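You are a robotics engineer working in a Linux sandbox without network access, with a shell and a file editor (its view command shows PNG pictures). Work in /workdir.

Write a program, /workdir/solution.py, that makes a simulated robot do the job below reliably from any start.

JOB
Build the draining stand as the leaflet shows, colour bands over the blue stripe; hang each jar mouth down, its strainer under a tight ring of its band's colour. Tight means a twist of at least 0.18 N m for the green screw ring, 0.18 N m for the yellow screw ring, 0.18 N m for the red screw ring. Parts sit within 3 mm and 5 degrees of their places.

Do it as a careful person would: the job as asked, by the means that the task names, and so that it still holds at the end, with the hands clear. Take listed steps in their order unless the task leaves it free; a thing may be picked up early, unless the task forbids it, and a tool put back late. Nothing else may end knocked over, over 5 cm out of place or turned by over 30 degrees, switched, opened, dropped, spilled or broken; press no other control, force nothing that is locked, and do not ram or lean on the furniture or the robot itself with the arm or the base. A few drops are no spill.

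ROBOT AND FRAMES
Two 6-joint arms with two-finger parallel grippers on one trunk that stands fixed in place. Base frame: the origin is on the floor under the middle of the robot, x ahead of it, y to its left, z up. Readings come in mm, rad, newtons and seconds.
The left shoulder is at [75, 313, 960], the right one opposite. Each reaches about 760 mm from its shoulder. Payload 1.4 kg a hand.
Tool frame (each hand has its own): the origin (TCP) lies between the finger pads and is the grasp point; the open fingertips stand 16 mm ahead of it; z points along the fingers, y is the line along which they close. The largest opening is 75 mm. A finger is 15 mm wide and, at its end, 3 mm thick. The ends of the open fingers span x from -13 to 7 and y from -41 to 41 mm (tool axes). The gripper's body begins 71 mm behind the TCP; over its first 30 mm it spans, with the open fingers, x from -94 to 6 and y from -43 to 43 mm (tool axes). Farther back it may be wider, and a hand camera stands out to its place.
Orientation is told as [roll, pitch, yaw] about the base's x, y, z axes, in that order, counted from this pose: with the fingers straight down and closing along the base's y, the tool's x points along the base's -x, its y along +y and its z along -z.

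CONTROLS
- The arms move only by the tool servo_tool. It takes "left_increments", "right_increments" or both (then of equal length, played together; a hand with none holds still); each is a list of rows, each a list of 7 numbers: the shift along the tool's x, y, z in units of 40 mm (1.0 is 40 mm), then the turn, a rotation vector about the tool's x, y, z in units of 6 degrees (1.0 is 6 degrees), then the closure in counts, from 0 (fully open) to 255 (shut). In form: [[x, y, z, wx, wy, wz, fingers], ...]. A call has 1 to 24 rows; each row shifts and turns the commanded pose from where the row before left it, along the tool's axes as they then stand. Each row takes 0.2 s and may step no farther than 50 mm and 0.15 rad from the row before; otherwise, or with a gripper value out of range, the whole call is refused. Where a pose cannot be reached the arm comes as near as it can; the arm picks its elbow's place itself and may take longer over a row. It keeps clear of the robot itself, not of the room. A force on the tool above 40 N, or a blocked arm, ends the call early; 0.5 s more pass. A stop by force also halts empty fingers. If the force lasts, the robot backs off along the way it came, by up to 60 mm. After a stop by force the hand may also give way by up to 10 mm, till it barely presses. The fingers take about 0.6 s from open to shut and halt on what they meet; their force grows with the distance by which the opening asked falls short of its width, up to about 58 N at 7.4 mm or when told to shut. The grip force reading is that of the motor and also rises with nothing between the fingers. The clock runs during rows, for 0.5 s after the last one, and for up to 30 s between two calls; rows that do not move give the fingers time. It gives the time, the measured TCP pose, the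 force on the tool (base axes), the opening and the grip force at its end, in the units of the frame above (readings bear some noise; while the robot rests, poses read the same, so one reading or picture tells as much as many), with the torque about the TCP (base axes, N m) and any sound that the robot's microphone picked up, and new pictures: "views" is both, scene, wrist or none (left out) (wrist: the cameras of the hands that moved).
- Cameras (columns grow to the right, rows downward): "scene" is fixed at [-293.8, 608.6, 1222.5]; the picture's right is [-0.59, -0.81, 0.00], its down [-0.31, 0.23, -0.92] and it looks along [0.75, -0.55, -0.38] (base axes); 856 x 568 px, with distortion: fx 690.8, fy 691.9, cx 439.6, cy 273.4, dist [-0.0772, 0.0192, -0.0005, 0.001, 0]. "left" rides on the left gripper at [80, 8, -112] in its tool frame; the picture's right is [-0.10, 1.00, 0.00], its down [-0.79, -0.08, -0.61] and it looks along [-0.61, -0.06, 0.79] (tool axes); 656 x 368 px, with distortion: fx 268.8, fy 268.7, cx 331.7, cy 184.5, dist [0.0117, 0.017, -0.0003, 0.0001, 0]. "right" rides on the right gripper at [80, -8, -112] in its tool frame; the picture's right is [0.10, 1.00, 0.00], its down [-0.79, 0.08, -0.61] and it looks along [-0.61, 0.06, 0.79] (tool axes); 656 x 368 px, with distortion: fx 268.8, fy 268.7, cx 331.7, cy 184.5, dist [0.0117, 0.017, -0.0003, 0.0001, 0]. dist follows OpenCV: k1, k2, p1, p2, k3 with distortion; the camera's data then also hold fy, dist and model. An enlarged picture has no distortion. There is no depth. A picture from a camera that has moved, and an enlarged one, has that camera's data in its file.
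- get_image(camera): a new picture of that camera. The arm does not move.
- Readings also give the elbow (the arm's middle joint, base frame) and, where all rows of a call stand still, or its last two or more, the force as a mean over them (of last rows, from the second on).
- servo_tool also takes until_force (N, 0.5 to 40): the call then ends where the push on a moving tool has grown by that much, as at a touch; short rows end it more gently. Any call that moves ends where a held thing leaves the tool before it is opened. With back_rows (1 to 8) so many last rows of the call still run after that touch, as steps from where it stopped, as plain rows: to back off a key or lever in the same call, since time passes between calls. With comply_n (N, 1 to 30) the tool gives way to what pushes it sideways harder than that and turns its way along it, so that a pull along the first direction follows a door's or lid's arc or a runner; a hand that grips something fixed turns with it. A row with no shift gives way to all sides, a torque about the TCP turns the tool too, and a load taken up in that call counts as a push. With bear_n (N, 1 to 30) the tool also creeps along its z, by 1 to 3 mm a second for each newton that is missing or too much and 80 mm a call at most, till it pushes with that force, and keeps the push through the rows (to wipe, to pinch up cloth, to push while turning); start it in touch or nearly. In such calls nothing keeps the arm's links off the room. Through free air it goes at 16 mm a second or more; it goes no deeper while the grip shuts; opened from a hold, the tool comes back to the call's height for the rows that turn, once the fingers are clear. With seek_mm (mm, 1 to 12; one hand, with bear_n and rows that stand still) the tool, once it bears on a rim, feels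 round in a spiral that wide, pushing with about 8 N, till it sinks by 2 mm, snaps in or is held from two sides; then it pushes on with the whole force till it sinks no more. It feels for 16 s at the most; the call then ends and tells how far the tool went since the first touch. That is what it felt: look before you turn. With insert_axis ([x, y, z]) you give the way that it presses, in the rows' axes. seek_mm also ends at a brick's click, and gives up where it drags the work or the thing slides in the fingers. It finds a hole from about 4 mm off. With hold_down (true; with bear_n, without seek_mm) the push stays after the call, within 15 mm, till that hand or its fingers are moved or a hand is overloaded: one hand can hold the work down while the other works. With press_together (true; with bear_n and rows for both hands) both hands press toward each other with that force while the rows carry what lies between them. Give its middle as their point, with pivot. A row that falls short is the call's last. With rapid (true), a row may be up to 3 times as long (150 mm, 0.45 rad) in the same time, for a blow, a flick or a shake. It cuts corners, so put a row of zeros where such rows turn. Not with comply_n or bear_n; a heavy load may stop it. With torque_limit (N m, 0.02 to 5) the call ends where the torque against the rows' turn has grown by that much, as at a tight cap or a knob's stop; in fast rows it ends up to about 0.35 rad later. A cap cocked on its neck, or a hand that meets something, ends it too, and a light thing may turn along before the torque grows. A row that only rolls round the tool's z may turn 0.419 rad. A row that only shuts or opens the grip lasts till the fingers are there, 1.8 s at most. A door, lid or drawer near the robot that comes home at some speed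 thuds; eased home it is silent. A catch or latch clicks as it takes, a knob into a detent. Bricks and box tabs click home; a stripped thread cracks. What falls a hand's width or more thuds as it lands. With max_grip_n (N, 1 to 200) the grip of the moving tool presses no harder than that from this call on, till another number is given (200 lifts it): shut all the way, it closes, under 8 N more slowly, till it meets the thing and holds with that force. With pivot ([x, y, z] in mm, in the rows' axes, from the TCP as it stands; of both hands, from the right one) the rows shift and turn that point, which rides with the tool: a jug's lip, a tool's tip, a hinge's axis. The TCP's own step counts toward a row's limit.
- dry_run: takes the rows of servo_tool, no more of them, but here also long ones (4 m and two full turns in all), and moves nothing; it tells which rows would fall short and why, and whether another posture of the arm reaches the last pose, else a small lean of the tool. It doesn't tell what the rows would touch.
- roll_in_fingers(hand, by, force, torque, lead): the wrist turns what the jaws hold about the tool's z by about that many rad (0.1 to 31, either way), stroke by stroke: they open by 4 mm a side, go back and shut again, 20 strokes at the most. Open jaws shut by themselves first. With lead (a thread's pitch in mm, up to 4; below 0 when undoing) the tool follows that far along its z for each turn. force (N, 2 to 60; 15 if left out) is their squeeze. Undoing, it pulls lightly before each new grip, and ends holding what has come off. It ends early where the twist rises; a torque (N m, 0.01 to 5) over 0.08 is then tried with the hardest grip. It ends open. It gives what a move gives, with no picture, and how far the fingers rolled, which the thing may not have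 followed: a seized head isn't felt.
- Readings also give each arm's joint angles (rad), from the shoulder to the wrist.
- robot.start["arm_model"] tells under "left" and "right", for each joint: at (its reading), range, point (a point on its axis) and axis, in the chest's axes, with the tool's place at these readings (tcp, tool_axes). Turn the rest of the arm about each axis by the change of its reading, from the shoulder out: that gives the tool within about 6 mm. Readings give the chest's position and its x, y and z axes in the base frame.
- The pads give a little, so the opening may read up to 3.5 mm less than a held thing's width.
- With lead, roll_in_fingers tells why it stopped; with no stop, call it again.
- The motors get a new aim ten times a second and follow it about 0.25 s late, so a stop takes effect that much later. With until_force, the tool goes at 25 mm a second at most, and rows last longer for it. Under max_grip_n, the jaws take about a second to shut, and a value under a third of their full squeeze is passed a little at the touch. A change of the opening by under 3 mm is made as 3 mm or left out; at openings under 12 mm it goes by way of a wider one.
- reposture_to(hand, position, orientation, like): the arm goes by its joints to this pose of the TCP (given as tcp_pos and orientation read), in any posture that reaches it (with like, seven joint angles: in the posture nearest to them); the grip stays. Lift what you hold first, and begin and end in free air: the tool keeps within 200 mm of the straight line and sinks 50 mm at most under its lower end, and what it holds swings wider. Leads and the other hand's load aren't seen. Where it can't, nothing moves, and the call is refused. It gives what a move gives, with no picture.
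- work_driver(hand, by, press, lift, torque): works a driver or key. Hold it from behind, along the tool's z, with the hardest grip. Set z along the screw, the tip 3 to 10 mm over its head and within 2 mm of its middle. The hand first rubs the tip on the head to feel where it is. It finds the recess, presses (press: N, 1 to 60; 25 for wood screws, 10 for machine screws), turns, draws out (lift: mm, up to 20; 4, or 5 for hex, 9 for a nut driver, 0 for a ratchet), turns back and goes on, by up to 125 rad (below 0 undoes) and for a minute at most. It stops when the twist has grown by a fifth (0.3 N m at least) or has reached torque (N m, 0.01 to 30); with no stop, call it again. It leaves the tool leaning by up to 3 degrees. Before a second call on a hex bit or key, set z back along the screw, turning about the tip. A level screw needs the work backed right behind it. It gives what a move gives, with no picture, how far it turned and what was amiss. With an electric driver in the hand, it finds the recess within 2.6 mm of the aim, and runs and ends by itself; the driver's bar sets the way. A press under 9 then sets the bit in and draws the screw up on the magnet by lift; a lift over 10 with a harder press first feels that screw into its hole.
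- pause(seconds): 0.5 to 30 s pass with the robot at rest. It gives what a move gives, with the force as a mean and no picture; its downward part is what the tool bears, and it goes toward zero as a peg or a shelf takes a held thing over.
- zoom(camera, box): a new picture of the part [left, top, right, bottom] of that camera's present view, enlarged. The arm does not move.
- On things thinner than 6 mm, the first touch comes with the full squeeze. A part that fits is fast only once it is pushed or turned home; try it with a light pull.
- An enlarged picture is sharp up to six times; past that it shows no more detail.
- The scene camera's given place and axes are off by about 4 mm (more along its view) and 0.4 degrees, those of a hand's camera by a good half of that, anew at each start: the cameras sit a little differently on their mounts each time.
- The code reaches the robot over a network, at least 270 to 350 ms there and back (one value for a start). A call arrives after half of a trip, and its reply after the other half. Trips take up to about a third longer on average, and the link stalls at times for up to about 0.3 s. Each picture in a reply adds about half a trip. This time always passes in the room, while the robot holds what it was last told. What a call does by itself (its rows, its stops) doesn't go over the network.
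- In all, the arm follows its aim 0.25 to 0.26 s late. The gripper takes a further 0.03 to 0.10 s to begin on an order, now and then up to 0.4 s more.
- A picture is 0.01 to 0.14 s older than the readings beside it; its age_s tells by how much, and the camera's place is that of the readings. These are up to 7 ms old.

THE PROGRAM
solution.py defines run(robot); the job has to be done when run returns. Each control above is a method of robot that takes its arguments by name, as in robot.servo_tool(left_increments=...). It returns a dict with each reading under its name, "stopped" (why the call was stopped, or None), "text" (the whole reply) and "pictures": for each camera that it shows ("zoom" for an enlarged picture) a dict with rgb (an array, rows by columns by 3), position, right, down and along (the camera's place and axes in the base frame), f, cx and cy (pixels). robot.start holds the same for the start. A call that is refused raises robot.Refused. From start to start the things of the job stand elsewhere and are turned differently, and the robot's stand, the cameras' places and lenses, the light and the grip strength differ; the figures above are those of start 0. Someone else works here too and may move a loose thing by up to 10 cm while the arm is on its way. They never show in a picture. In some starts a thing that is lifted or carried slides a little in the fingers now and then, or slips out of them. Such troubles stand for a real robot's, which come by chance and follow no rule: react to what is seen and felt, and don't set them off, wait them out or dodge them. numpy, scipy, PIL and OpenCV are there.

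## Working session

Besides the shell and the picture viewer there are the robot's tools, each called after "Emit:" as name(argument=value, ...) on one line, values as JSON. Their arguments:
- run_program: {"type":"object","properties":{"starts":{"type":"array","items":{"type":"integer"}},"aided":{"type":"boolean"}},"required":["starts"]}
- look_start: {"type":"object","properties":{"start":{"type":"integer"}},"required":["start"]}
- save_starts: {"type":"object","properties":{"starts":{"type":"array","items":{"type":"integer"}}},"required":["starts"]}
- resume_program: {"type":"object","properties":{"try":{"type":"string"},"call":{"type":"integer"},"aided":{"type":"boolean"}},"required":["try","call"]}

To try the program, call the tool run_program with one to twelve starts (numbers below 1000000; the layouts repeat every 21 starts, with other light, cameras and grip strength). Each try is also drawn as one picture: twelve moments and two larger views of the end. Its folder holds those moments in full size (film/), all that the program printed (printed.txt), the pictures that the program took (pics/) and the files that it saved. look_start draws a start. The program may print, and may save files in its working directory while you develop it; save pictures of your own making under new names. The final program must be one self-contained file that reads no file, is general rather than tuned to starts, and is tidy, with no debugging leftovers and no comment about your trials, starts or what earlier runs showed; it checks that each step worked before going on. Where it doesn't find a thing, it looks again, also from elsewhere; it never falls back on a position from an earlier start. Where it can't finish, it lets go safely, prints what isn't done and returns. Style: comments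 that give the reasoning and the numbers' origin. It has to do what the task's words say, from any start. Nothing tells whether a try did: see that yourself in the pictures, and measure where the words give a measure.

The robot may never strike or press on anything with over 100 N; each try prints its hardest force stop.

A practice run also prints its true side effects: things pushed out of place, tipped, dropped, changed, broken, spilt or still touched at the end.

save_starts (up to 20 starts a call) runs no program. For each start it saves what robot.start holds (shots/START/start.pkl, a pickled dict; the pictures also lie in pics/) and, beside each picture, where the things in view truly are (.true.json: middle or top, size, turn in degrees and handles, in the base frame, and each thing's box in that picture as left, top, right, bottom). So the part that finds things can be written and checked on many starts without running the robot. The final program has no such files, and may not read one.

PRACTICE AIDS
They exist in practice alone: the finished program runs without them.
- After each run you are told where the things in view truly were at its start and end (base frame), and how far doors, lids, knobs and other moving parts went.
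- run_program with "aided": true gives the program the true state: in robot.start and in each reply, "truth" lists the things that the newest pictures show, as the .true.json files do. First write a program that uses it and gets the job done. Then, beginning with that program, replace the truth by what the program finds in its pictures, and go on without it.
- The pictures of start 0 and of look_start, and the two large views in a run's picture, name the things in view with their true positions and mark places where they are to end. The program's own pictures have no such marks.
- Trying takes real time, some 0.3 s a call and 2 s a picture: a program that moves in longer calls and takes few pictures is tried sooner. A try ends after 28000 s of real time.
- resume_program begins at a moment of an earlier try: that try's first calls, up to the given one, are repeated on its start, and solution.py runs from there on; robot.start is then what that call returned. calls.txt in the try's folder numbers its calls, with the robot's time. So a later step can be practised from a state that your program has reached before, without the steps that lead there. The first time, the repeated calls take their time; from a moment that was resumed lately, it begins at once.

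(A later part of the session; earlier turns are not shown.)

```bash
cd /workdir/dev; cat src/85_motion.py
```

```text
# ----------------------------------------------------------------------------------------------------------------
# Moving. The joints are soft, about 0.4 N for each mm that the aim leads the tool, and they stick. So the aim is
# kept track of, each move is corrected by the readings, and a push is simply an aim that lies beyond the touch.
# ----------------------------------------------------------------------------------------------------------------

TRAILING = 22.0  # mm; in free air a hand comes to rest within 15 mm of its aim, even with a load


class Mishap(Exception):
    """Something didn't go as planned; the step is begun again from what can then be seen."""


class Body:
    """Both arms with their cameras."""

    def __init__(self, robot):
        self.robot, self.reply = robot, robot.start
        self.arms = {hand: Arm(hand, robot.start) for hand in HANDS}

    def other(self, arm):
        return self.arms[HANDS[1 - HANDS.index(arm.hand)]]

    def note(self, reply):
        self.reply = reply
        for hand, arm in self.arms.items():
            arm.angles, arm.width = read_angles(reply, hand), reply[hand + "_grip_width"]
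            arm.force = np.array(reply.get(hand + "_mean force", reply[hand + "_ft_force"]))
            arm.torque = np.array(reply[hand + "_torque"])

    def play(self, aims, **options):
        """Leads each arm through its list of aims, a row for each. Returns why it was stopped, if it was."""
        rows = {}
        for arm, path in aims.items():
            tools = links(np.vstack([arm.aim, path]))[3]
            if np.isnan(tools).any():
                raise Mishap("the way leads out of the arm's reach")
            steps = inverse(tools[:-1]) @ tools[1:]
            rows[arm] = np.c_[steps[:, :3, 3] / 40, rotation_vector(steps[:, :3, :3]) / (6 * DEG),
                              np.full(len(steps), arm.closure)]
        for part in np.array_split(np.arange(len(path)), -(-len(path) // 24)):
            self.note(self.robot.servo_tool(**{arm.hand + "_increments": rows[arm][part].tolist() for arm in rows}, **options))
            stopped = self.reply["stopped"]
            for arm in aims:
                arm.aim = arm.angles.copy() if stopped else np.array(aims[arm][part[-1]])
            if stopped:
                return stopped
        return None

    def move(self, aims):
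        """Plays rows that nothing should stop."""
        stopped = self.play(aims)
        if stopped:
            raise Mishap(stopped)

    def follow(self, ways):
        """Takes each arm along the corners of its way, at up to 200 mm a second and gently at both ends."""
        dense, lengths = {}, {}
        for arm, corners in ways.items():
            corners = np.vstack([arm.aim, corners])
            dense[arm] = np.vstack([corners[:1]] + [np.linspace(a, b, 25)[1:] for a, b in zip(corners, corners[1:])])
            lengths[arm] = np.r_[0, np.cumsum(path_length(dense[arm]) + 1e-6)]
            arm.wobble = np.zeros(6)
        longest = max(length[-1] for length in lengths.values())
        marks = [0.0]
        while marks[-1] < longest:
            marks.append(marks[-1] + min(40, 10 + 0.7 * marks[-1], 4 + 0.45 * (longest - marks[-1])))
        shares = np.minimum(np.array(marks[1:]) / longest, 1)
        self.move({arm: np.c_[tuple(np.interp(shares * lengths[arm][-1], lengths[arm], a) for a in dense[arm].T)]
                   for arm in ways})
        for arm in ways:
            self.check_free(arm)

    def check_free(self, arm):
        """The arms are too soft to be stopped by force in time. A hand that trails its aim by far has met something."""
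        if path_length(np.array([arm.aim, arm.angles]))[0] > TRAILING:
            raise Mishap(f"the {arm.hand} hand has met something")

    def line_to(self, arm, change, step):
        """Aims that shift the tool along a straight line, and turn it if the change has six numbers."""
        change = np.r_[change, np.zeros(6 - len(change))]
        count = int(max(norm(change[:3]), 150 * norm(change[3:])) / step) + 1
        angles = arm.angles_for(nudged(arm.tool(), np.linspace(0, 1, count + 1)[:, None] * change))
        return arm.aim + angles[1:] - angles[0]

    def nudge(self, arm, change, step=12.0):
        self.move({arm: self.line_to(arm, change, step)})

    def glide(self, arm, T, within=1.0, point=(0, 0, 0), height=0.6):
        """Goes straight to a pose through free air, and corrects till this point of the tool reads within so many mm
        of its place; an error in height counts by the given share."""
        for attempt in range(6):
            now = arm.tool()
            change = difference(now, T)
            miss = (T - now)[:3] @ np.r_[point, 1]
            if max(norm(miss * [1, 1, height]), 80 * norm(change[3:])) < within:
                break
            aims = self.line_to(arm, change * (np.array([1, 1, height, 0.5, 0.5, 0.5]) if attempt else 1), 12)
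            # A joint only moves once its aim leads by its sticking. Making up half of that keeps it from hunting.
            way = np.tanh((aims[-1] - arm.aim) / (0.08 * DEG))
            aims += 0.5 * np.abs(way) * (STICKING * way - (arm.aim - arm.angles))
            self.move({arm: np.vstack([aims, aims[-1]])})
            self.check_free(arm)

    def relax(self, arm):
        """Takes the aim back to where the tool is, so that it no longer pushes."""
        lead = path_length(np.array([arm.aim, arm.angles]))[0]
        self.move({arm: np.linspace(arm.aim, arm.angles, 2 + int(lead / 10))[1:]})

    def fingers(self, arm, width):
        """Opens to a width, or shuts with all the force at 0."""
        closure = float(np.clip(round(255 * (1 - width / WIDEST)), 0, 255))
        if closure != arm.closure:
            arm.closure = closure
            self.move({arm: [arm.aim]})

    def stances(self):
        return {hand: Stance(arm) for hand, arm in self.arms.items()}

    def look(self, arms, around=None):
        """New views from the arms' cameras, enlarged round the given points if there are any."""
        self.note(self.robot.pause(seconds=0.5))  # an arm creeps on for a moment after a move
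        stances, views = self.stances(), []
        for arm in arms:
            if around is None:
                picture = self.robot.get_image(camera=arm.hand)["pictures"][arm.hand]
            else:
                whole = View(arm.first_picture, arm.hand, stances)
                pixels = np.clip(whole.project(around), 0, whole.size)
                half = np.minimum(np.maximum(np.ptp(pixels, axis=0) / 2 + 10, whole.size / 12), whole.size / 2)
                middle = np.clip((pixels.min(0) + pixels.max(0)) / 2, half, whole.size - half)
                box = np.r_[middle - half, middle + half].round().astype(int).tolist()
                picture = self.robot.zoom(camera=arm.hand, box=box)["pictures"]["zoom"]
            views.append(View(picture, arm.hand, stances))
        return views
```

```bash
cd /workdir/dev; cat src/90_handling.py
```

```text
# ----------------------------------------------------------------------------------------------------------------
# Handling things: looking, picking up, setting down and handing over.
# ----------------------------------------------------------------------------------------------------------------

# Postures, in degrees, from which both cameras see the table from many sides while every joint takes very different
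# angles, as the calibration needs. On the way between them the hands stay 130 mm above the table.
SURVEY = {
    "left": [(45, 10, 95, 70, 25, 75), (15, 10, 95, 65, -10, -20), (20, -15, 135, 30, 40, 65), (-40, -5, 130, 60, -50, 90),
             (-10, -10, 125, 50, -15, -45), (-25, 0, 115, 40, -5, -5), (-15, 30, 75, 75, 0, -60), (-15, 30, 60, 75, 25, 100)],
    "right": [(50, 5, 120, 10, 5, 35), (50, 30, 60, 75, 20, 20), (45, 25, 85, 70, 30, 85), (35, 20, 90, 65, -10, -105),
              (55, 0, 125, 55, 50, -75), (-15, 20, 105, 65, -40, 75), (-20, 10, 95, 70, -35, -45), (-20, 5, 110, 55, -15, -50)],
}
IN_HAND = np.r_[1.5, 0.4, 1.0, np.array([0.7, 2.0, 1.0]) * DEG]  # how sure a gripped part's pose is, in the tool's axes
TIPS = np.array([2.0, 0, 10])  # about where the pads touch a part
SLID = IN_HAND * [3, 2, 4, 1, 3, 1]  # how far it may have slid between the pads
AWKWARD = 2.5  # a grip's cost from which a detour is worth thinking of
MARGINS = np.array([(12, 12, -10), (-12, -12, -10), (12, -12, 30), (-12, 12, 30)])  # of an enlarged picture round a fit
TRIES = 1.3 * np.array([0 * X, 0 * X, X, -X, Y, -Y])  # where a part that doesn't go in is tried next
SEATED = 4.5  # a part that stops less than this above its seat is let go; a strainer does, as the tips meet the rim
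FITTED = spread(1.5, 1.5, 1.5, 1.5)  # how sure the pose of a part is that has been let go in its seat
NUDGED = spread(1.0, 0.05, 0.02, 0.5)  # how much a thing may have been pushed since it was last seen


class Lost(Mishap):
    def __init__(self, thing):
        super().__init__(f"the {thing.kind} isn't where it was")
        self.thing = thing


class Stuck(Mishap):
    """The held part doesn't go into its seat, so it may not be held as it is thought to be."""


class Missing(Mishap):
    """A part that can't be found anywhere; trying again wouldn't help."""


class Goal:
    """Where a part is to go. place() tells its pose there, from where the hosts are now thought to be. It comes
    straight down from rise mm above; its last depth mm are a close fit, and mouth() tells points on that fit's rim."""

    def __init__(self, place, hosts=(), mouth=None, depth=0.0, rise=RISE):
        self.place, self.hosts, self.mouth, self.depth, self.rise = place, list(hosts), mouth, depth, rise


def displacement(thing, T):
    """How far T is from the thing's pose: in mm, with a turn counted at the thing's rim."""
    change = difference(thing.pose, T)
    turned = angle_between(thing.pose[:3, 2], T[:3, 2]) if thing.shape.round else norm(change[3:])
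    return max(norm(change[:3]), turned * thing.shape.radius)


class Handler(Body):
    def __init__(self, robot):
        super().__init__(robot)
        self.random = np.random.default_rng(0)
        self.estimate = self.table = None
        self.holes = {}  # for each band's colour, the place of its hole along the bar

    @property
    def things(self):
        return self.estimate.things

    def besides(self, *left_out):
        return [thing for thing in self.things if thing not in left_out]

    def survey(self):
        """Looks the table over with both hands' cameras, and returns the views."""
        shots = [(self.robot.start["pictures"], self.stances())]
        for postures in zip(*SURVEY.values()):
            self.follow({arm: [np.array(posture) * DEG] for arm, posture in zip(self.arms.values(), postures)})
            self.play({arm: [arm.aim] for arm in self.arms.values()}, views="wrist")
            shots.append((self.reply["pictures"], self.stances()))
        for hand, arm in self.arms.items():
            arm.white = white_of([pictures[hand] for pictures, _ in shots])
        return [View(pictures[hand], hand, stances) for pictures, stances in shots for hand in HANDS]

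    def travel(self, arm, angles, alone=True):
        """Goes to a posture by a free path. If the arm is to work there alone, the other one gets out of the way."""
        other = self.other(arm)
        if alone and not other.held and np.abs(other.angles - PARKED[other.hand]).max() > 3 * DEG:
            self.travel(other, PARKED[other.hand], False)
        # An empty hand keeps high where it can. A part is carried no higher than need be, as it may slip out.
        for unknown in ([UNKNOWN], [], [])[bool(arm.held):]:
            corners = plan_path(arm, angles, self.things + unknown, other, self.random)
            if corners is not None:
                return self.follow({arm: corners[1:]})
        raise Mishap(f"the {arm.hand} arm finds no free path")

    def relocate(self, thing, T, holder, uncertainty):
        """Notes that a thing, with all that is fitted to it, is now at T; with a holder, T is in its tool's frame."""
        change = T @ inverse(thing.place())
        for part in self.things:
            if part.base is thing:
                part.pose, part.holder = change @ part.place(), holder
                self.estimate.add(part, FITTED)
        thing.pose, thing.holder = T, holder
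        self.estimate.add(thing, uncertainty)

    def recognise(self, thing, views):
        """Makes sure that the views show the thing about where it is thought to be, and follows it if it isn't quite
        there. Returns how far off it was."""
        others, fits = self.besides(thing), []
        on_top = not thing.holder and laid_flat(thing, self.things) is not None
        wide = SLID if thing.holder else spread(4, 0.7, 0.1, 1.5) if on_top else spread(3, 3, 3, 3)
        for share in (0.3, 0.6, 1):
            trial = thing.copy()
            sweep(trial, views, others, share * wide)
            fits.append((agreement(refine(trial, views, others, wide / 2, [(1.5, False)] * 2)) + 0.1 - 0.03 * share, trial))
        best = max(merit for merit, _ in fits)
        if not thing.holder and best < 0.7:
            fits += fit_guess(thing.kind, thing.colour, thing.pose, views, others)
        elif best < 0.55:  # it may have swivelled between the pads
            for angle in np.r_[-90:-10:15, 15:100:15] * DEG:
                trial = thing.copy()
                trial.pose = pose(TIPS) @ turn(1, angle) @ pose(-TIPS) @ thing.pose
                sweep(trial, views, others, wide)
                fits.append((agreement(refine(trial, views, others, wide / 2, [(1.5, False)] * 2)) - 0.05, trial))
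        merit, trial = max(fits, key=lambda fit: fit[0])
        self.trace("recognise", thing, trial, merit, views)
        if merit < FOUND and not thing.holder:
            raise Lost(thing)
        off = displacement(thing, trial.pose)
        if off > 1.2:
            uncertainty = IN_HAND if thing.holder else uncertainty_of(trial, others)
            self.relocate(thing, trial.pose, thing.holder, uncertainty)
        return off

    def measure(self, arms, things, around):
        """Fits the things, and the arms' wobble, to pictures that are enlarged round the given points."""
        views = self.look(arms, around)
        for thing in things:
            self.estimate.loosen(thing, IN_HAND / 3 if thing.holder else NUDGED)
        seen = [Fix(sighting, self.things, spread(1.5, 1.5, 1, 1)) for sighting in sightings(views, things, self.things)]
        self.estimate.adjust(views, [seen] * 3)
        for hand, stance in views[0].stances.items():
            self.arms[hand].wobble = stance.wobble
        self.trace("measure", things, seen, views)

    def watch(self, arm, marks, tools):
        """Brings the other arm's camera to where it sees the marks while this arm goes through these tool poses.
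        Returns the arms whose cameras are then of use."""
        other = self.other(arm)
        busy = [arm.balls(arm.angles_for(T), arm.width) for T in tools]
        sight = unit(marks.mean(0) - (tools[-1] @ arm.lens)[:3, 3])
        angles = None if other.held else vantage(other, marks, self.things, busy, self.random, across=sight)
        if angles is None:
            return [arm]
        self.fingers(other, WIDEST)
        self.travel(other, angles, False)
        return [arm, other]

    def press(self, arm, sideways):
        """Bears straight down on the held part with 4 N, while a side force of so many N circles round three times.
        That lets it slide in where friction holds it on a chamfer."""
        k = np.arange(18)
        side = sideways * np.minimum(np.minimum(k, k[::-1]) / 3, 1)
        forces = np.c_[side * np.cos(k * np.pi / 3), side * np.sin(k * np.pi / 3), np.full(len(k), -4)]
        self.move({arm: arm.angles + lead_for(arm.angles, forces, arm.held.pose[:3, 3])})

    def sink(self, arm, T, depth):
        """Lowers the tool to T, or till it is stopped. Over the last depth mm the fit steers the part, and the arm
        doesn't. Returns how far above T it ended."""
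        heights, wiggles = [], [1, 2] if depth else []
        while True:
            change = difference(arm.tool(), T)
            heights.append(-change[2])
            steps = 2 if heights[-1] < depth + 3 else 3  # in free air, too, a sticking joint may swallow two steps
            if heights[-1] < 0.5:
                return heights[-1]
            if len(heights) > steps and heights[-1 - steps] - heights[-1] < 1.5:
                if heights[-1] < SEATED or heights[-1] > depth + 3 or not wiggles:
                    return heights[-1]
                self.press(arm, wiggles.pop(0))
                if -difference(arm.tool(), T)[2] < heights[-1] - 2:
                    heights = []
            else:
                change *= 0.6 * (heights[-1] > depth - 1)
                change[2] = -4
                self.nudge(arm, change, 4.1)

    def trace(self, *what):
        pass

    def close_on(self, arm, thing, width):
        """Shuts the fingers and makes sure that they hold something of the right width."""
        self.fingers(arm, 0)
        arm.held_width = width
        if not arm.holding():
            raise Lost(thing)
        arm.held, thing.base = thing, None
        self.relocate(thing, inverse(arm.tool()) @ thing.place(), arm, IN_HAND)

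    def pick(self, arm, thing, grips):
        """Picks a thing up by the best of the grips."""
        grips = usable(arm, grips, thing.pose, self.besides(thing))
        if not len(grips):
            raise Mishap(f"the {arm.hand} hand can't get at the {thing.kind}")
        grip = grips.best()
        aimed = thing.pose @ grip.poses
        self.trace("pick", arm.hand, thing.kind, grip.widths, grip.costs, np.degrees(np.arccos(-aimed[2, 2])))
        self.fingers(arm, grip.openings)
        self.travel(arm, arm.angles_for(shifted(aimed, RISE * UP)))
        corners = carry(thing.pose, thing.shape.corners)
        eyes = [arm] if laid_flat(thing, self.things) is not None else self.watch(arm, corners, [arm.tool(), aimed])
        if self.recognise(thing, self.look(eyes)) > 12:
            raise Mishap(f"the {thing.kind} has moved")
        self.measure(eyes, [thing], carry(thing.pose, thing.shape.corners))
        tool = nearest(twins(thing.kind, thing.pose, 2) @ grip.poses, aimed)
        self.glide(arm, shifted(tool, 0.7 * RISE * UP), 3)
        self.glide(arm, shifted(tool, 5 * UP), 1.5)
        self.glide(arm, tool, 0.8, (0, 0, 12))
        self.close_on(arm, thing, grip.widths)
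        self.nudge(arm, RISE * UP, 8)
        self.check_hold(arm, self.look([arm]))

    def check_hold(self, arm, views):
        """Makes sure that the hand still holds its thing much as it did, and sees just how."""
        if not arm.holding():
            raise Lost(arm.held)
        if self.recognise(arm.held, views) > 15:
            raise Mishap(f"the {arm.held.kind} has slid in the fingers")

    def let_go(self, arm, T, uncertainty):
        """Opens the fingers by 5 mm a side, once the arm no longer pushes, and goes straight up."""
        self.relax(arm)
        self.relocate(arm.held, T, None, uncertainty)
        arm.held = None
        self.fingers(arm, arm.held_width + 10)
        self.nudge(arm, 12 * UP, 6)
        self.nudge(arm, (RISE - 12) * UP)

    def hand_over(self, giver, grips, roll=0.0):
        """Has the other hand take hold of the giver's thing by one of the grips. The giver still holds it, too."""
        thing, taker = giver.held, self.other(giver)
        plan = plan_handover(giver, taker, grips, self.things, self.random, roll)
        if plan is None:
            raise Mishap(f"there is no way to pass the {thing.kind} on")
        posture, grip = plan
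        self.trace("handover", posture / DEG, grip.costs, grip.poses[:3, 2], grip.poses[:3, 3])
        self.travel(giver, posture)
        aimed = thing.place() @ grip.poses
        self.fingers(taker, grip.openings)
        self.travel(taker, taker.angles_for(aimed @ pose(-RISE * UP)), False)
        self.check_hold(giver, self.look([giver, taker]))
        for back, within in ((35, 2), (0, 0.8)):
            self.measure([giver, taker], [thing], carry(thing.place(), thing.shape.corners))
            tool = nearest(twins(thing.kind, thing.place(), 2) @ grip.poses, aimed)
            self.glide(taker, tool @ pose(-back * UP), within)
        self.close_on(taker, thing, grip.widths)

    def withdraw(self, giver):
        """Lets go of a thing that the other hand has taken over."""
        for arm in self.arms.values():
            self.relax(arm)
        giver.held = None
        self.fingers(giver, giver.held_width + 14)
        self.nudge(giver, -RISE * giver.tool()[:3, 2], 8)

    def staging(self, thing, takes, wanted):
        """The best way to put a thing down so that it can then be taken by a wanted grip: (cost, arm, grips, pose)."""
        others, best = self.besides(thing), (np.inf, None, None, None)
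        pairs = [(giver, taker, free_spots(self.table, others, taker, giver, 65 + min(thing.shape.radius, 150) * 0.7))
                 for giver in takes for taker in wanted if len(takes[giver]) and len(wanted[taker])]
        for rank in range(4):
            for (giver, taker, spots), rest in itertools.product(pairs, thing.shape.rests):
                if rank < len(spots) and rest.risk < best[0]:
                    for spin in np.arange(0, rest.period + 1e-6, 45 * DEG)[:8]:
                        T = pose(spots[rank]) @ turn(2, spin) @ rest.pose
                        grips = usable(giver, takes[giver], T, others)
                        cost = rest.risk + grips.cost()
                        if cost < best[0]:
                            option = (cost + usable(taker, wanted[taker], T, others).cost(), giver, grips, T)
                            best = min(best, option, key=lambda way: way[0])
            if best[0] < AWKWARD:
                break
        return best

    def draw_in(self, thing):
        """Drags a thing nearer that no grip reaches. On its side the hand can lie flatter, and so reach 45 mm farther;
        the shut fingers' tips press on the thing's top with 4 N, and hold better there than it does on the table."""
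        arm = min(self.arms.values(), key=lambda arm: norm(thing.pose[:3, 3] - FOOT[arm.hand]))
        outward = (thing.pose[:3, 3] - FOOT[arm.hand]) * [1, 1, 0]
        pull = -unit(outward) * np.clip(norm(outward) - 650, 30, 90)
        side, tilt = grid((-90, 90), np.arange(40, 66, 2))
        axes = turn(2, np.arctan2(outward[1], outward[0])) @ turn(1, np.pi - tilt * DEG) @ turn(2, side * DEG)

        def tools():
            return pose([*thing.pose[:2, 3], carry(thing.pose, thing.shape.corners)[:, 2].max()]) @ axes @ pose((-2, 0, -16))

        ease = np.inf
        for offset in (0 * UP, pull, RISE * UP, pull + RISE * UP):
            angles = arm.angles_for(shifted(tools(), offset))
            room = gaps(arm, np.nan_to_num(angles), 0, self.besides(thing)).min(-1)
            ease = np.minimum(ease, np.minimum(leeway(angles) / DEG, room - 2))
        best = ease.argmax()
        if ease[best] < 0 or norm(outward) < 600:
            raise Mishap(f"the {thing.kind} is out of reach")
        self.fingers(arm, 2)
        self.travel(arm, arm.angles_for(shifted(tools()[best], RISE * UP)))
        if self.recognise(thing, self.look([arm])) > 12:
            raise Mishap(f"the {thing.kind} has moved")
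        self.glide(arm, shifted(tools()[best], 15 * UP), 2)
        self.glide(arm, shifted(tools()[best], 2 * UP), 2)
        aims = self.line_to(arm, pull - 2 * UP, 5)
        aims = np.vstack([arm.aim, arm.aim, aims])
        self.move({arm: aims + lead_for(aims, -4 * UP)})
        self.relax(arm)
        self.nudge(arm, RISE * UP)
        self.relocate(thing, shifted(thing.pose, pull), None, LEVEL)
        self.recognise(thing, self.look([arm]))

    def stow(self, arm):
        """Frees a hand by putting what it holds down on the bare table."""
        thing = arm.held
        T = self.staging(thing, {arm: grip_in_use(arm)}, {arm: GRIPS[thing.kind]})[3]
        if T is None:
            self.hand_over(arm, GRIPS[thing.kind])
            self.withdraw(arm)
            raise Mishap(f"the {thing.kind} can't be put down from that grip")
        self.put(thing, Goal(lambda: T))

    def free_hands(self, but=None):
        for arm in self.arms.values():
            if arm.held not in (None, but):
                self.stow(arm)

    def fetch(self, thing, goal):
        """Gets a part into a hand by a grip that suits its goal: at once if that can be done well, else by putting it
        down elsewhere first, else by passing it to the other hand. Returns the tool's pose at the goal."""
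        others, arms, wanted = self.besides(thing), self.arms.values(), {}
        self.free_hands(but=thing)
        for _ in range(6):
            if thing.holder:
                takes = {thing.holder: grip_in_use(thing.holder)}
                grips = usable(thing.holder, takes[thing.holder], goal.place(), others, goal.rise)
                if len(grips):
                    return goal.place() @ grips.best().poses
            wanted = wanted or {arm: usable(arm, GRIPS[thing.kind], goal.place(), others, goal.rise) for arm in arms}
            cost = np.inf
            if not thing.holder:
                cost, arm = min(((usable(arm, wanted[arm], thing.pose, others).cost(), arm) for arm in arms),
                                key=lambda way: way[0])
                if cost < AWKWARD:
                    self.pick(arm, thing, wanted[arm])
                    continue
                takes = {arm: usable(arm, GRIPS[thing.kind], thing.pose, others) for arm in arms}
            detour, giver, grips, T = self.staging(thing, takes, wanted)
            self.trace("ways", cost, detour)
            if cost < detour + 0.5:
                self.pick(arm, thing, wanted[arm])
            elif giver:
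                if not thing.holder:
                    self.pick(giver, thing, grips)
                self.put(thing, Goal(lambda: T))
            else:
                giver = min(takes, key=lambda arm: takes[arm].cost())
                if not len(takes[giver]):
                    self.draw_in(thing)
                    continue
                if not thing.holder:
                    self.pick(giver, thing, takes[giver])
                self.hand_over(giver, wanted[self.other(giver)])
                self.withdraw(giver)
        raise Mishap(f"there is no way to take the {thing.kind} to its place")

    def put(self, thing, goal):
        """Takes a part to its goal and lets go of it there."""
        aimed = self.fetch(thing, goal)
        arm = thing.holder

        def tool():
            return nearest(twins(thing.kind, goal.place(), 2) @ inverse(thing.pose), aimed)

        self.travel(arm, arm.angles_for(shifted(aimed, goal.rise * UP)))
        eyes = self.watch(arm, goal.mouth(), [arm.tool(), aimed]) if goal.hosts else [arm]
        views = self.look(eyes)
        self.check_hold(arm, views)
        for host in goal.hosts:
            if self.recognise(host, views) > 12:
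                raise Mishap(f"the {host.kind} has moved")
        for offset in TRIES:
            for height, within in ((goal.depth + 14, 1.5), (goal.depth + 4, 0.8)):
                marks = goal.mouth() if goal.hosts else carry(thing.place(), thing.shape.corners)
                self.measure(eyes, [thing] + goal.hosts, np.vstack([marks + d for d in MARGINS]))
                self.trace("off", (difference(arm.tool(), tool()) * [1, 1, 1, 57, 57, 57]).round(1))
                self.glide(arm, shifted(tool(), height * UP + offset), within, thing.pose[:3, 3], 0.3)
            short = self.sink(arm, shifted(tool(), offset), goal.depth)
            self.trace("short", short)
            if short < max(goal.depth / 2, SEATED) or not goal.hosts:
                break
            self.relax(arm)
            self.nudge(arm, 10 * UP)
        else:
            raise Stuck(f"the {thing.kind} doesn't go in")
        self.let_go(arm, goal.place(), FITTED if goal.hosts else spread(3, 0.15, 0.05, 3))
        thing.base = (goal.hosts[0].base or goal.hosts[0]) if goal.hosts else None
        views = self.look(eyes)
        if self.recognise(thing, views) > 3 and thing.base:  # it may have taken its base along
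            self.recognise(thing.base, views)
            self.recognise(thing, views)
        self.measure(eyes, [thing] + goal.hosts, np.vstack([carry(thing.pose, thing.shape.corners) + d for d in MARGINS]))
        self.trace("placed", (difference(thing.pose, goal.place()) * [1, 1, 1, 57, 57, 57]).round(1))


def nearest(poses, T):
    change = difference(T, poses)
    return poses[(norm(change[:, :3]) + 100 * norm(change[:, 3:])).argmin()]
```

```bash
cd /workdir/dev; cat src/92_searching.py src/95_job.py
```

```text
# ----------------------------------------------------------------------------------------------------------------
# Getting over mishaps, and looking for what has been moved, dropped or not yet seen.
# ----------------------------------------------------------------------------------------------------------------

NEARBY = 170.0  # a thing may be moved by 100 mm, and one that falls bounces about as far
DISTRICTS = np.c_[tuple(grid((380, 640), (-520, -260, 0, 260, 520), (TABLE,)))]  # with NEARBY, they cover all in reach
HINT = 0.18  # the agreement from which a doubtful find is worth a closer look


class Searcher(Handler):
    def views_of(self, marks, distances, enlarged=False):
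        """Two views of the marks from different sides; by free hands, as far as there are any."""
        arms = sorted(self.arms.values(), key=lambda arm: (bool(arm.held), norm(marks.mean(0) - FOOT[arm.hand])))
        views, sight = [], None
        for arm in arms + arms[:1] * 2 + arms[1:]:
            other = self.other(arm)
            busy = [other.balls(other.angles, other.width, True)]
            angles = vantage(arm, marks, self.things, busy, self.random, distances, sight)
            if angles is not None and len(views) < 2:
                if not arm.held:
                    self.fingers(arm, WIDEST)
                self.travel(arm, angles, False)
                views += self.look([arm], marks if enlarged else None)
                sight = unit(marks.mean(0) - (arm.tool() @ arm.lens)[:3, 3])
        return views

    def seek(self, kind, colour, views, area, known):
        """Takes a closer look at whatever in the views, besides the known things, might be the one that is wanted.
        Returns it, or None."""
        for hint, guess in find(kind, colour, views, self.table, known, area, 3):
            if hint > HINT:
                corners = carry(guess.pose, guess.shape.corners)
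                close = self.views_of(np.vstack([corners + 1.5 * d for d in MARGINS]), (170, 330), True)
                spot = guess.pose[:2, 3] + np.array([[-25], [25]])
                fits = find(kind, colour, close, self.table, known, spot) if close else []
                self.trace("seek", kind, hint, guess.pose[:3, 3], [(m, t.pose[:3, 3]) for m, t in fits], views + close)
                if fits and fits[0][0] > FOUND:
                    return self.orient(fits[0][1], views + close)
        return None

    def orient(self, thing, views):
        if thing.kind == "dish":
            face_stripe(thing, views)
        elif thing.kind == "bar":
            self.holes = read_bands(thing, views)
        return thing

    def hunt(self, kind, colour, places, known):
        """Looks for a thing round each of the places in turn. Returns it, or None."""
        for place in places:
            views = self.views_of(circle(0.6 * NEARBY, TABLE, 8)[:, :3] + place * [1, 1, 0], (280, 460))
            thing = views and self.seek(kind, colour, views, place[:2] + np.array([[-NEARBY], [NEARBY]]), known)
            if thing:
                return thing
        return None

    def find_again(self, thing):
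        """Looks for a thing, first round its last place, which the arms keep clear of meanwhile. If it stays lost it
        is forgotten, with all that was fitted to it."""
        whole, last = [thing] + [part for part in self.things if part.base is thing], thing.pose[:3, 3]
        places = [last, *DISTRICTS[np.argsort(norm(DISTRICTS - last))[:4]]]
        found = self.hunt(thing.kind, thing.colour, places, self.besides(*whole))
        if found:
            thing.base = None
            self.relocate(thing, found.pose, None, uncertainty_of(found, self.besides(*whole)))
        elif thing.kind != "dish":  # it can't have gone far, and is only hard to see with the stand on it
            for part in whole:
                self.estimate.remove(part)

    def retreat(self, arm):
        """Draws a hand out of a tight place: upward or back along its fingers, whichever is freer."""
        def room(way):
            angles = arm.angles_for(pose(tool[:3, 3] + np.outer((0, 0.25, 0.6, 1), way), tool[:3, :3]))
            return np.where(leeway(angles) > -3 * DEG, gaps(arm, np.nan_to_num(angles), arm.width, self.things, True).min(-1), -99)

        tool = arm.tool()
        way = max((RISE * UP, -RISE * tool[:3, 2]), key=lambda way: room(way).sum())
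        if room(way)[0] < ROOM and room(way).min() > -99:
            self.nudge(arm, way, 8)

    def make_safe(self):
        """Stops pushing, sorts out which hand still holds what and draws both back. Returns what has slipped out."""
        self.note(self.robot.pause(seconds=1))
        arms, dropped = self.arms.values(), []
        for thing in {arm.held for arm in arms} - {None}:
            holders = [arm for arm in arms if arm.held is thing and arm.holding()]
            if not holders:
                self.relocate(thing, pose([*thing.place()[:2, 3], TABLE], thing.place()[:3, :3]), None, LOOSE)
                dropped.append(thing)
            elif thing.holder not in holders:
                self.relocate(thing, inverse(holders[0].tool()) @ thing.place(), holders[0], IN_HAND)
        for arm in arms:
            self.relax(arm)
            if arm.held and arm.held.holder is not arm:
                arm.held = None
        for arm in sorted(arms, key=lambda arm: bool(arm.held)):
            if not arm.held and arm.closure == 255:
                self.fingers(arm, arm.width + 14)
            self.retreat(arm)
        return dropped

    def recover(self, mishap):
        for thing in self.make_safe():
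            self.find_again(thing)
        if isinstance(mishap, Stuck):
            self.free_hands()
        thing = mishap.thing if isinstance(mishap, Lost) else None
        if thing in self.things and not thing.holder and not self.still_there(thing):
            if thing.base and not self.still_there(thing.base):  # it may have gone along with what it is fitted to
                self.find_again(thing.base)
                if thing not in self.things or self.still_there(thing):
                    return
            self.find_again(thing)

    def still_there(self, thing):
        try:
            self.recognise(thing, self.views_of(carry(thing.pose, thing.shape.corners), (170, 330)))
        except Lost:
            return False
        return True


# ----------------------------------------------------------------------------------------------------------------
# The job. Every step starts from what is known to be done, so after a mishap it is simply begun again.
# ----------------------------------------------------------------------------------------------------------------

STROKE = 180 * DEG  # what the wrist can roll in one go, with room to spare
PITCH = 4.0  # of the jars' thread; a ring that lies loose on the neck is home after a turn and a third
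LOOSE_RING = RING_HOME + 1.3 * PITCH
ON_RING = pose(9 * UP, DOWN)  # the tool on a ring's axis, with the finger tips level with the ring's lower edge
BY_THE_RING = Grips("capped jar", pose(RING_HOME * UP) @ ON_RING[None], *np.array([[46.0], [60.0], [0]]))
TIGHT = 0.33  # N m: the 0.18 that is asked for, the 0.1 that the readings may be off by, and a margin
ATTEMPTS = 7  # for each step


def sits(thing, T, within=4.5):
    """Whether a part is at T. A close fit keeps it within 2 mm, and one that hasn't gone in is 8 mm high or more."""
    change = difference(thing.pose, nearest(twins(thing.kind, T, 2), thing.pose))
    return not thing.holder and norm(change[:3]) < within and norm(change[3:]) < 5 * DEG


def stroke_start(arm, ring_pose, things):
    """The tool's pose on a ring from which the arm can roll through a whole stroke and lift the jar, or None."""
    tools = ring_pose @ ON_RING @ turn(2, np.arange(0, 360, 10) * DEG)
    angles = arm.angles_for(np.array([tools, shifted(tools, RISE * UP)]))
    room = gaps(arm, np.nan_to_num(angles[0]), 60, things).min(-1)
    ease = np.minimum(leeway(angles).min(0), (room - 8) * DEG)
    ease = np.min([np.roll(ease, -k) for k in range(round(STROKE / DEG / 10) + 1)], 0)
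    return tools[ease.argmax()] if ease.max() > 2 * DEG else None


def rolling(arm, angles):
    """Aims that roll the tool about its axis by each of the angles and follow the thread meanwhile."""
    tools = arm.tool() @ pose(np.outer(np.r_[0, angles], UP) * PITCH / (2 * np.pi)) @ turn(2, np.r_[0, angles])
    postures = arm.angles_for(tools)
    return arm.aim + postures[1:] - postures[0]


class Job(Searcher):
    def __init__(self, robot):
        super().__init__(robot)
        self.tight = set()  # the colours of the rings that have been tightened
        self.screwer = None  # the arm that turns the rings; the other one holds the jar then, and hangs it

    def take_stock(self):
        """Calibrates the arms and finds the parts. Returns the views."""
        views = self.survey()
        self.estimate, self.table = first_estimate(self.arms, views)
        for thing in self.things[:]:
            self.orient(thing, views)
            if thing.kind in ("leg", "bar"):
                self.estimate.add(Thing("holder" if thing.kind == "leg" else "trestles", thing.pose), LEVEL)
        return views

    def look_closer(self, views):
        """Looks from nearby for the parts that the survey has left in doubt."""
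        for kind, colour, count in PARTS:
            for _ in range(count - len(self.known(kind, colour)) if kind in GRIPS else 0):
                look = colour or LOOKS[kind]
                thing = self.seek(kind, look, views, WHOLE_TABLE, self.things) or self.hunt(kind, look, DISTRICTS, self.things)
                if thing:
                    self.estimate.add(thing, uncertainty_of(thing, self.things))

    def effort(self, thing, obstacles):
        return -1 if thing.holder else min(usable(arm, GRIPS[thing.kind], thing.pose, obstacles).cost() for arm in self.arms.values())

    def clear_site(self):
        """Sets the parts aside that the finished stand would put out of reach."""
        dish = self.part("dish")
        stand = [Thing("bar", dish.pose @ pose(BAR_HEIGHT * UP))]
        stand += [Thing("capped jar", stand[0].pose @ pose((x, 0, BAR_HALF + JAR_SHOULDER), DOWN)) for x in HOLES]
        fixed = [thing for thing in self.things if thing.kind not in GRIPS]
        for thing in self.known("jar") + self.known("strainer") + self.known("ring"):
            if thing.holder:
                self.stow(thing.holder)
            elif dish.distance(thing.pose[:3, 3]) < 200 and self.effort(thing, fixed + stand) > max(self.effort(thing, fixed), 1) + 0.5:
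                takes = {arm: usable(arm, GRIPS[thing.kind], thing.pose, self.besides(thing)) for arm in self.arms.values()}
                _, arm, grips, T = self.staging(thing, takes, {arm: GRIPS[thing.kind] for arm in takes})
                if arm:
                    self.pick(arm, thing, grips)
                    self.put(thing, Goal(lambda: T))

    def known(self, kind, colour=None):
        return [thing for thing in self.estimate.all(kind) if not colour or colour in thing.colour]

    def part(self, kind, colour=None, taken=()):
        """A part of this kind: the one that is in hand, or else the easiest to take. It is hunted if none is known."""
        options = [thing for thing in self.known(kind, colour) if thing not in taken]
        if not options:
            thing = self.hunt(kind, colour or LOOKS[kind], DISTRICTS, self.things)
            if not thing:
                raise Missing(f"no {colour + ' ' if colour else ''}{kind} can be found")
            self.estimate.add(thing, uncertainty_of(thing, self.things))
            return thing
        return min(options, key=lambda thing: self.effort(thing, self.besides(thing))) if options[1:] else options[0]

    def seated(self, kind, goal):
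        return next((thing for thing in self.known(kind) if sits(thing, goal.place())), None)

    def seat(self, thing, goal):
        self.put(thing, goal)
        if not sits(thing, goal.place()):
            raise Mishap(f"the {thing.kind} doesn't sit in its place")
        return thing

    def build_stand(self):
        """Stands both legs in the dish's sockets and lays the bar on them. The bar's frame has the bands on the same
        side as the dish's frame has the stripe, so it only has to be laid parallel. Returns the bar."""
        dish = self.part("dish")
        sockets = [Goal(lambda x=x: dish.pose @ pose((x, 0, SOCKET_FLOOR + LEG_HALF)), [dish],
                        lambda x=x: carry(dish.pose, rectangle(6, 26, SOCKET_TOP, x, step=12)[:, :3]),
                        SOCKET_TOP - SOCKET_FLOOR) for x in ENDS]
        for bar in self.known("bar"):
            if sits(bar, dish.pose @ pose(BAR_HEIGHT * UP), 6):
                return bar
        for goal in sockets:
            if not self.seated("leg", goal):
                self.seat(self.part("leg", taken=[self.seated("leg", socket) for socket in sockets]), goal)
        legs = [self.seated("leg", goal) for goal in sockets]
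        if None in legs:
            raise Mishap("a leg has left its socket")

        def on_legs():
            a, b = (leg.pose[:2, 3] for leg in legs)
            return pose([*(a + b) / 2, TABLE + BAR_HEIGHT]) @ turn(2, np.arctan2(*(b - a)[::-1]))

        def tenons():
            return np.vstack([carry(leg.pose, rectangle(3.5, 12, LEG_HALF, step=8)[:, :3]) for leg in legs])

        return self.seat(self.part("bar"), Goal(on_legs, legs, tenons, LEG_HALF - LEG_SHOULDER))

    def hang_jar(self, colour):
        """Fits a jar with its strainer and ring while it stands upright, where both can be seen and lie still, and
        then hangs it by its shoulder in the hole by the ring's colour."""
        bar = self.build_stand()
        x = self.holes[colour]
        goal = Goal(lambda: bar.pose @ pose((x, 0, BAR_HALF + JAR_SHOULDER), DOWN), [bar],
                    lambda: carry(bar.pose, circle(24.5, BAR_HALF, 8, x)[:, :3]), RING_HOME + RING_HALF - JAR_SHOULDER, 110)
        capped = self.known("capped jar", colour)
        if capped and colour in self.tight and sits(capped[0], goal.place()):
            return
        wanted = {arm: usable(arm, GRIPS["capped jar"], goal.place(), self.besides(*capped), goal.rise)
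                  for arm in self.arms.values()}
        hanger = min(wanted, key=lambda arm: wanted[arm].cost() + norm(bar.pose[:3, 3] - FOOT[arm.hand]) / 100)
        self.screwer = self.other(hanger)
        jar = capped[0] if capped else self.cap_jar(colour)
        if colour not in self.tight:
            if jar.holder is not self.screwer or angle_between(jar.pose[:3, 2], -UP) > 8 * DEG:
                self.stand_for_work(jar)
                self.pick(self.screwer, jar, BY_THE_RING)
            self.hand_over(self.screwer, wanted[hanger], STROKE)
            self.tighten(jar)
            self.tight.add(colour)
            self.withdraw(self.screwer)
        self.seat(jar, goal)

    def workable(self, jar, T):
        others = [thing for thing in self.besides(jar) if thing.base is not jar]
        return T[2, 2] > 0.99 and stroke_start(self.screwer, T @ pose(LOOSE_RING * UP), others) is not None

    def stand_for_work(self, jar):
        """Stands a jar where the screwing arm has room for whole strokes, if it doesn't stand so already."""
        if jar.holder or not self.workable(jar, jar.pose):
            spots = free_spots(self.table, self.besides(jar), self.screwer, self.other(self.screwer), 95)
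            places = [T for T in pose(np.reshape(spots, (-1, 3))) @ STANDING.pose if self.workable(jar, T)]
            if not places:
                raise Mishap("there is no room to work on a jar")
            self.put(jar, Goal(lambda: places[0]))
            if not self.workable(jar, jar.pose):
                raise Mishap("the jar doesn't stand where it was put")

    def cap_jar(self, colour):
        """Puts strainer and ring on a jar and starts the thread. Returns the three as one thing, in the screwing hand."""
        begun = [thing.base for thing in self.things if thing.base and thing.base.kind == "jar"]
        ready = [jar for jar in self.known("jar") if jar.holder or self.workable(jar, jar.pose)]
        jar = (begun + ready + [None])[0] or self.part("jar")
        self.stand_for_work(jar)

        def rim():
            return carry(jar.pose, circle(NECK_RADIUS, JAR_HALF, 8)[:, :3])

        goal = Goal(lambda: jar.pose @ pose((MESH_TOP - STRAINER_HALF) * UP), [jar], rim, 2 * STRAINER_HALF - FLANGE)
        strainer = self.seated("strainer", goal) or self.seat(self.part("strainer"), goal)
        ring = self.part("ring", colour)
        goal = Goal(lambda: jar.pose @ pose(LOOSE_RING * UP), [jar, strainer], rim, MESH_TOP + RING_HALF - LOOSE_RING)
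        if not sits(ring, goal.place()):
            self.seat(ring, goal)
        self.start_thread(jar, ring)
        capped = Thing("capped jar", pose([*ring.pose[:2, 3], jar.pose[2, 3]]), colour + " jade")
        for thing in (jar, strainer, ring):
            self.estimate.remove(thing)
        self.close_on(self.screwer, capped, 46)
        self.nudge(self.screwer, RISE * UP, 8)
        self.check_hold(self.screwer, self.look([self.screwer]))
        return capped

    def start_thread(self, jar, ring):
        """Two strokes, pressing with 5 N. The jar slips round on the table for part of each, but the ring takes
        more than half a turn of thread, which is enough to lift the jar by."""
        arm = self.screwer
        aimed = stroke_start(arm, pose(ring.pose[:3, 3]), [thing for thing in self.besides(jar) if thing.base is not jar])
        if aimed is None:
            raise Mishap("there is no room to turn the ring")
        self.fingers(arm, BY_THE_RING.openings[0])
        self.travel(arm, arm.angles_for(shifted(aimed, RISE * UP)))
        if self.recognise(ring, self.look([arm])) > 12:
            raise Lost(ring)
        for stroke in range(2):
            if stroke:
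                self.fingers(arm, BY_THE_RING.openings[0])
                self.move({arm: rolling(arm, np.linspace(0, -STROKE, 14)[1:])})
                self.recognise(ring, self.look([arm]))
            self.measure([arm], [ring], carry(ring.pose, ring.shape.corners))
            tool = pose([*ring.pose[:2, 3], jar.pose[2, 3] + LOOSE_RING - 1.5 * stroke + ON_RING[2, 3]], aimed[:3, :3])
            self.glide(arm, shifted(tool, 25 * UP * (not stroke)), 2)
            self.glide(arm, tool, 0.8, (0, 0, 12))
            self.fingers(arm, 0)
            arm.held_width = BY_THE_RING.widths[0]
            if not arm.holding():
                raise Lost(ring)
            between = inverse(arm.tool()) @ ring.pose
            aims = rolling(arm, np.linspace(0, STROKE, 24)[1:])
            self.move({arm: aims + lead_for(aims, -5 * UP)})
            self.relax(arm)
            jar.pose = shifted(jar.pose, ((arm.tool() @ between)[:3, 3] - ring.pose[:3, 3]) * [1, 1, 0])
            ring.pose = pose([*(arm.tool() @ between)[:2, 3], ring.pose[2, 3] - 1.5])

    def twist(self):
        """The twist on the ring as each of the two hands reads it."""
        axis = self.screwer.tool()[:3, 2]
        return np.array([-self.screwer.torque @ axis, self.other(self.screwer).torque @ axis])

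    def tighten(self, jar):
        """Screws the ring home while the other hand holds the jar. Once it is seated, the twist grows by 0.03 N m
        for each degree, so the last steps are short: the fingers would slip off at about 0.7 N m."""
        arm, turned = self.screwer, 0
        for _ in range(5):
            start, rolled = arm.tool(), 0
            while rolled < STROKE - 5 * DEG:
                step = min((10 if self.twist().mean() < 0.12 else 5) * DEG, STROKE - rolled)
                self.move({arm: rolling(arm, [step])})
                rolled += step
                if self.twist().mean() > TIGHT:
                    self.note(self.robot.pause(seconds=0.5))
                    self.trace("tight", (turned + rolled) / DEG, self.twist())
                    if self.twist().mean() > TIGHT and self.twist().min() > 0.8 * TIGHT:
                        return
                if not all(hand.holding() for hand in self.arms.values()):
                    raise Mishap("a hand has slipped off the jar")
            turned += rolled
            self.relax(arm)
            self.fingers(arm, BY_THE_RING.openings[0])
            self.move({arm: rolling(arm, np.linspace(0, -rolled, 14)[1:])})
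            self.check_hold(jar.holder, self.look(self.arms.values()))
            self.measure(self.arms.values(), [jar], carry(jar.place(), jar.shape.corners))
            self.glide(arm, nearest(twins(jar.kind, jar.place(), 2) @ BY_THE_RING.poses[0], start), 0.8, (0, 0, 12), 1)
            self.fingers(arm, 0)
        raise Mishap("the ring turns and turns without getting tight")

    def inspect(self):
        """Looks the finished stand over, so that whatever has got out of place since it was put is done again."""
        things = [thing for thing in self.known("bar") + self.known("capped jar") if thing.base]
        if things:
            views = self.views_of(np.vstack([carry(thing.pose, thing.shape.corners) for thing in things]), (250, 400))
            for thing in things:
                self.recognise(thing, views)

    def persist(self, step, *arguments):
        """Runs a step till it works. Returns None then, or else the last mishap."""
        mishap = None
        for attempt in range(ATTEMPTS + 1):
            try:
                if mishap:
                    self.recover(mishap)
                if attempt == ATTEMPTS or isinstance(mishap, Missing):
                    break
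                step(*arguments)
                return None
            except (Mishap, self.robot.Refused) as error:
                print(f"{step.__name__}: {error}")
                mishap = error
        return mishap

    def finish(self):
        """Puts down whatever is still held and takes both hands clear."""
        self.free_hands()
        for arm in self.arms.values():
            self.fingers(arm, WIDEST)
            self.travel(arm, PARKED[arm.hand], False)

    def work(self):
        """Does the job, and returns what of it isn't done."""
        self.persist(self.look_closer, self.take_stock())
        self.persist(self.clear_site)
        undone = []
        for last in (False, True):
            mishap = self.persist(self.build_stand)
            if mishap:
                undone = [f"the stand and its jars ({mishap})"]
                break
            mishaps = {colour: self.persist(self.hang_jar, colour) for colour in self.hanging_order()}
            undone = [f"the {colour} jar ({mishap})" for colour, mishap in mishaps.items() if mishap]
            if not last:
                self.persist(self.inspect)
        if self.persist(self.finish):
            undone.append("taking the hands clear")
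        return undone

    def hanging_order(self):
        """The hole farthest from the nearer arm comes first, so that the hand needn't reach over a jar."""
        bar = self.part("bar")
        foot = min(FOOT.values(), key=lambda foot: norm(bar.pose[:3, 3] - foot))
        return sorted(self.holes, key=lambda colour: -norm(carry(bar.pose, self.holes[colour] * X[None])[0] - foot))


def run(robot):
    undone = Job(robot).work()
    print("Not done: " + "; ".join(undone) if undone else "The stand is built and all three jars hang in it.")
```

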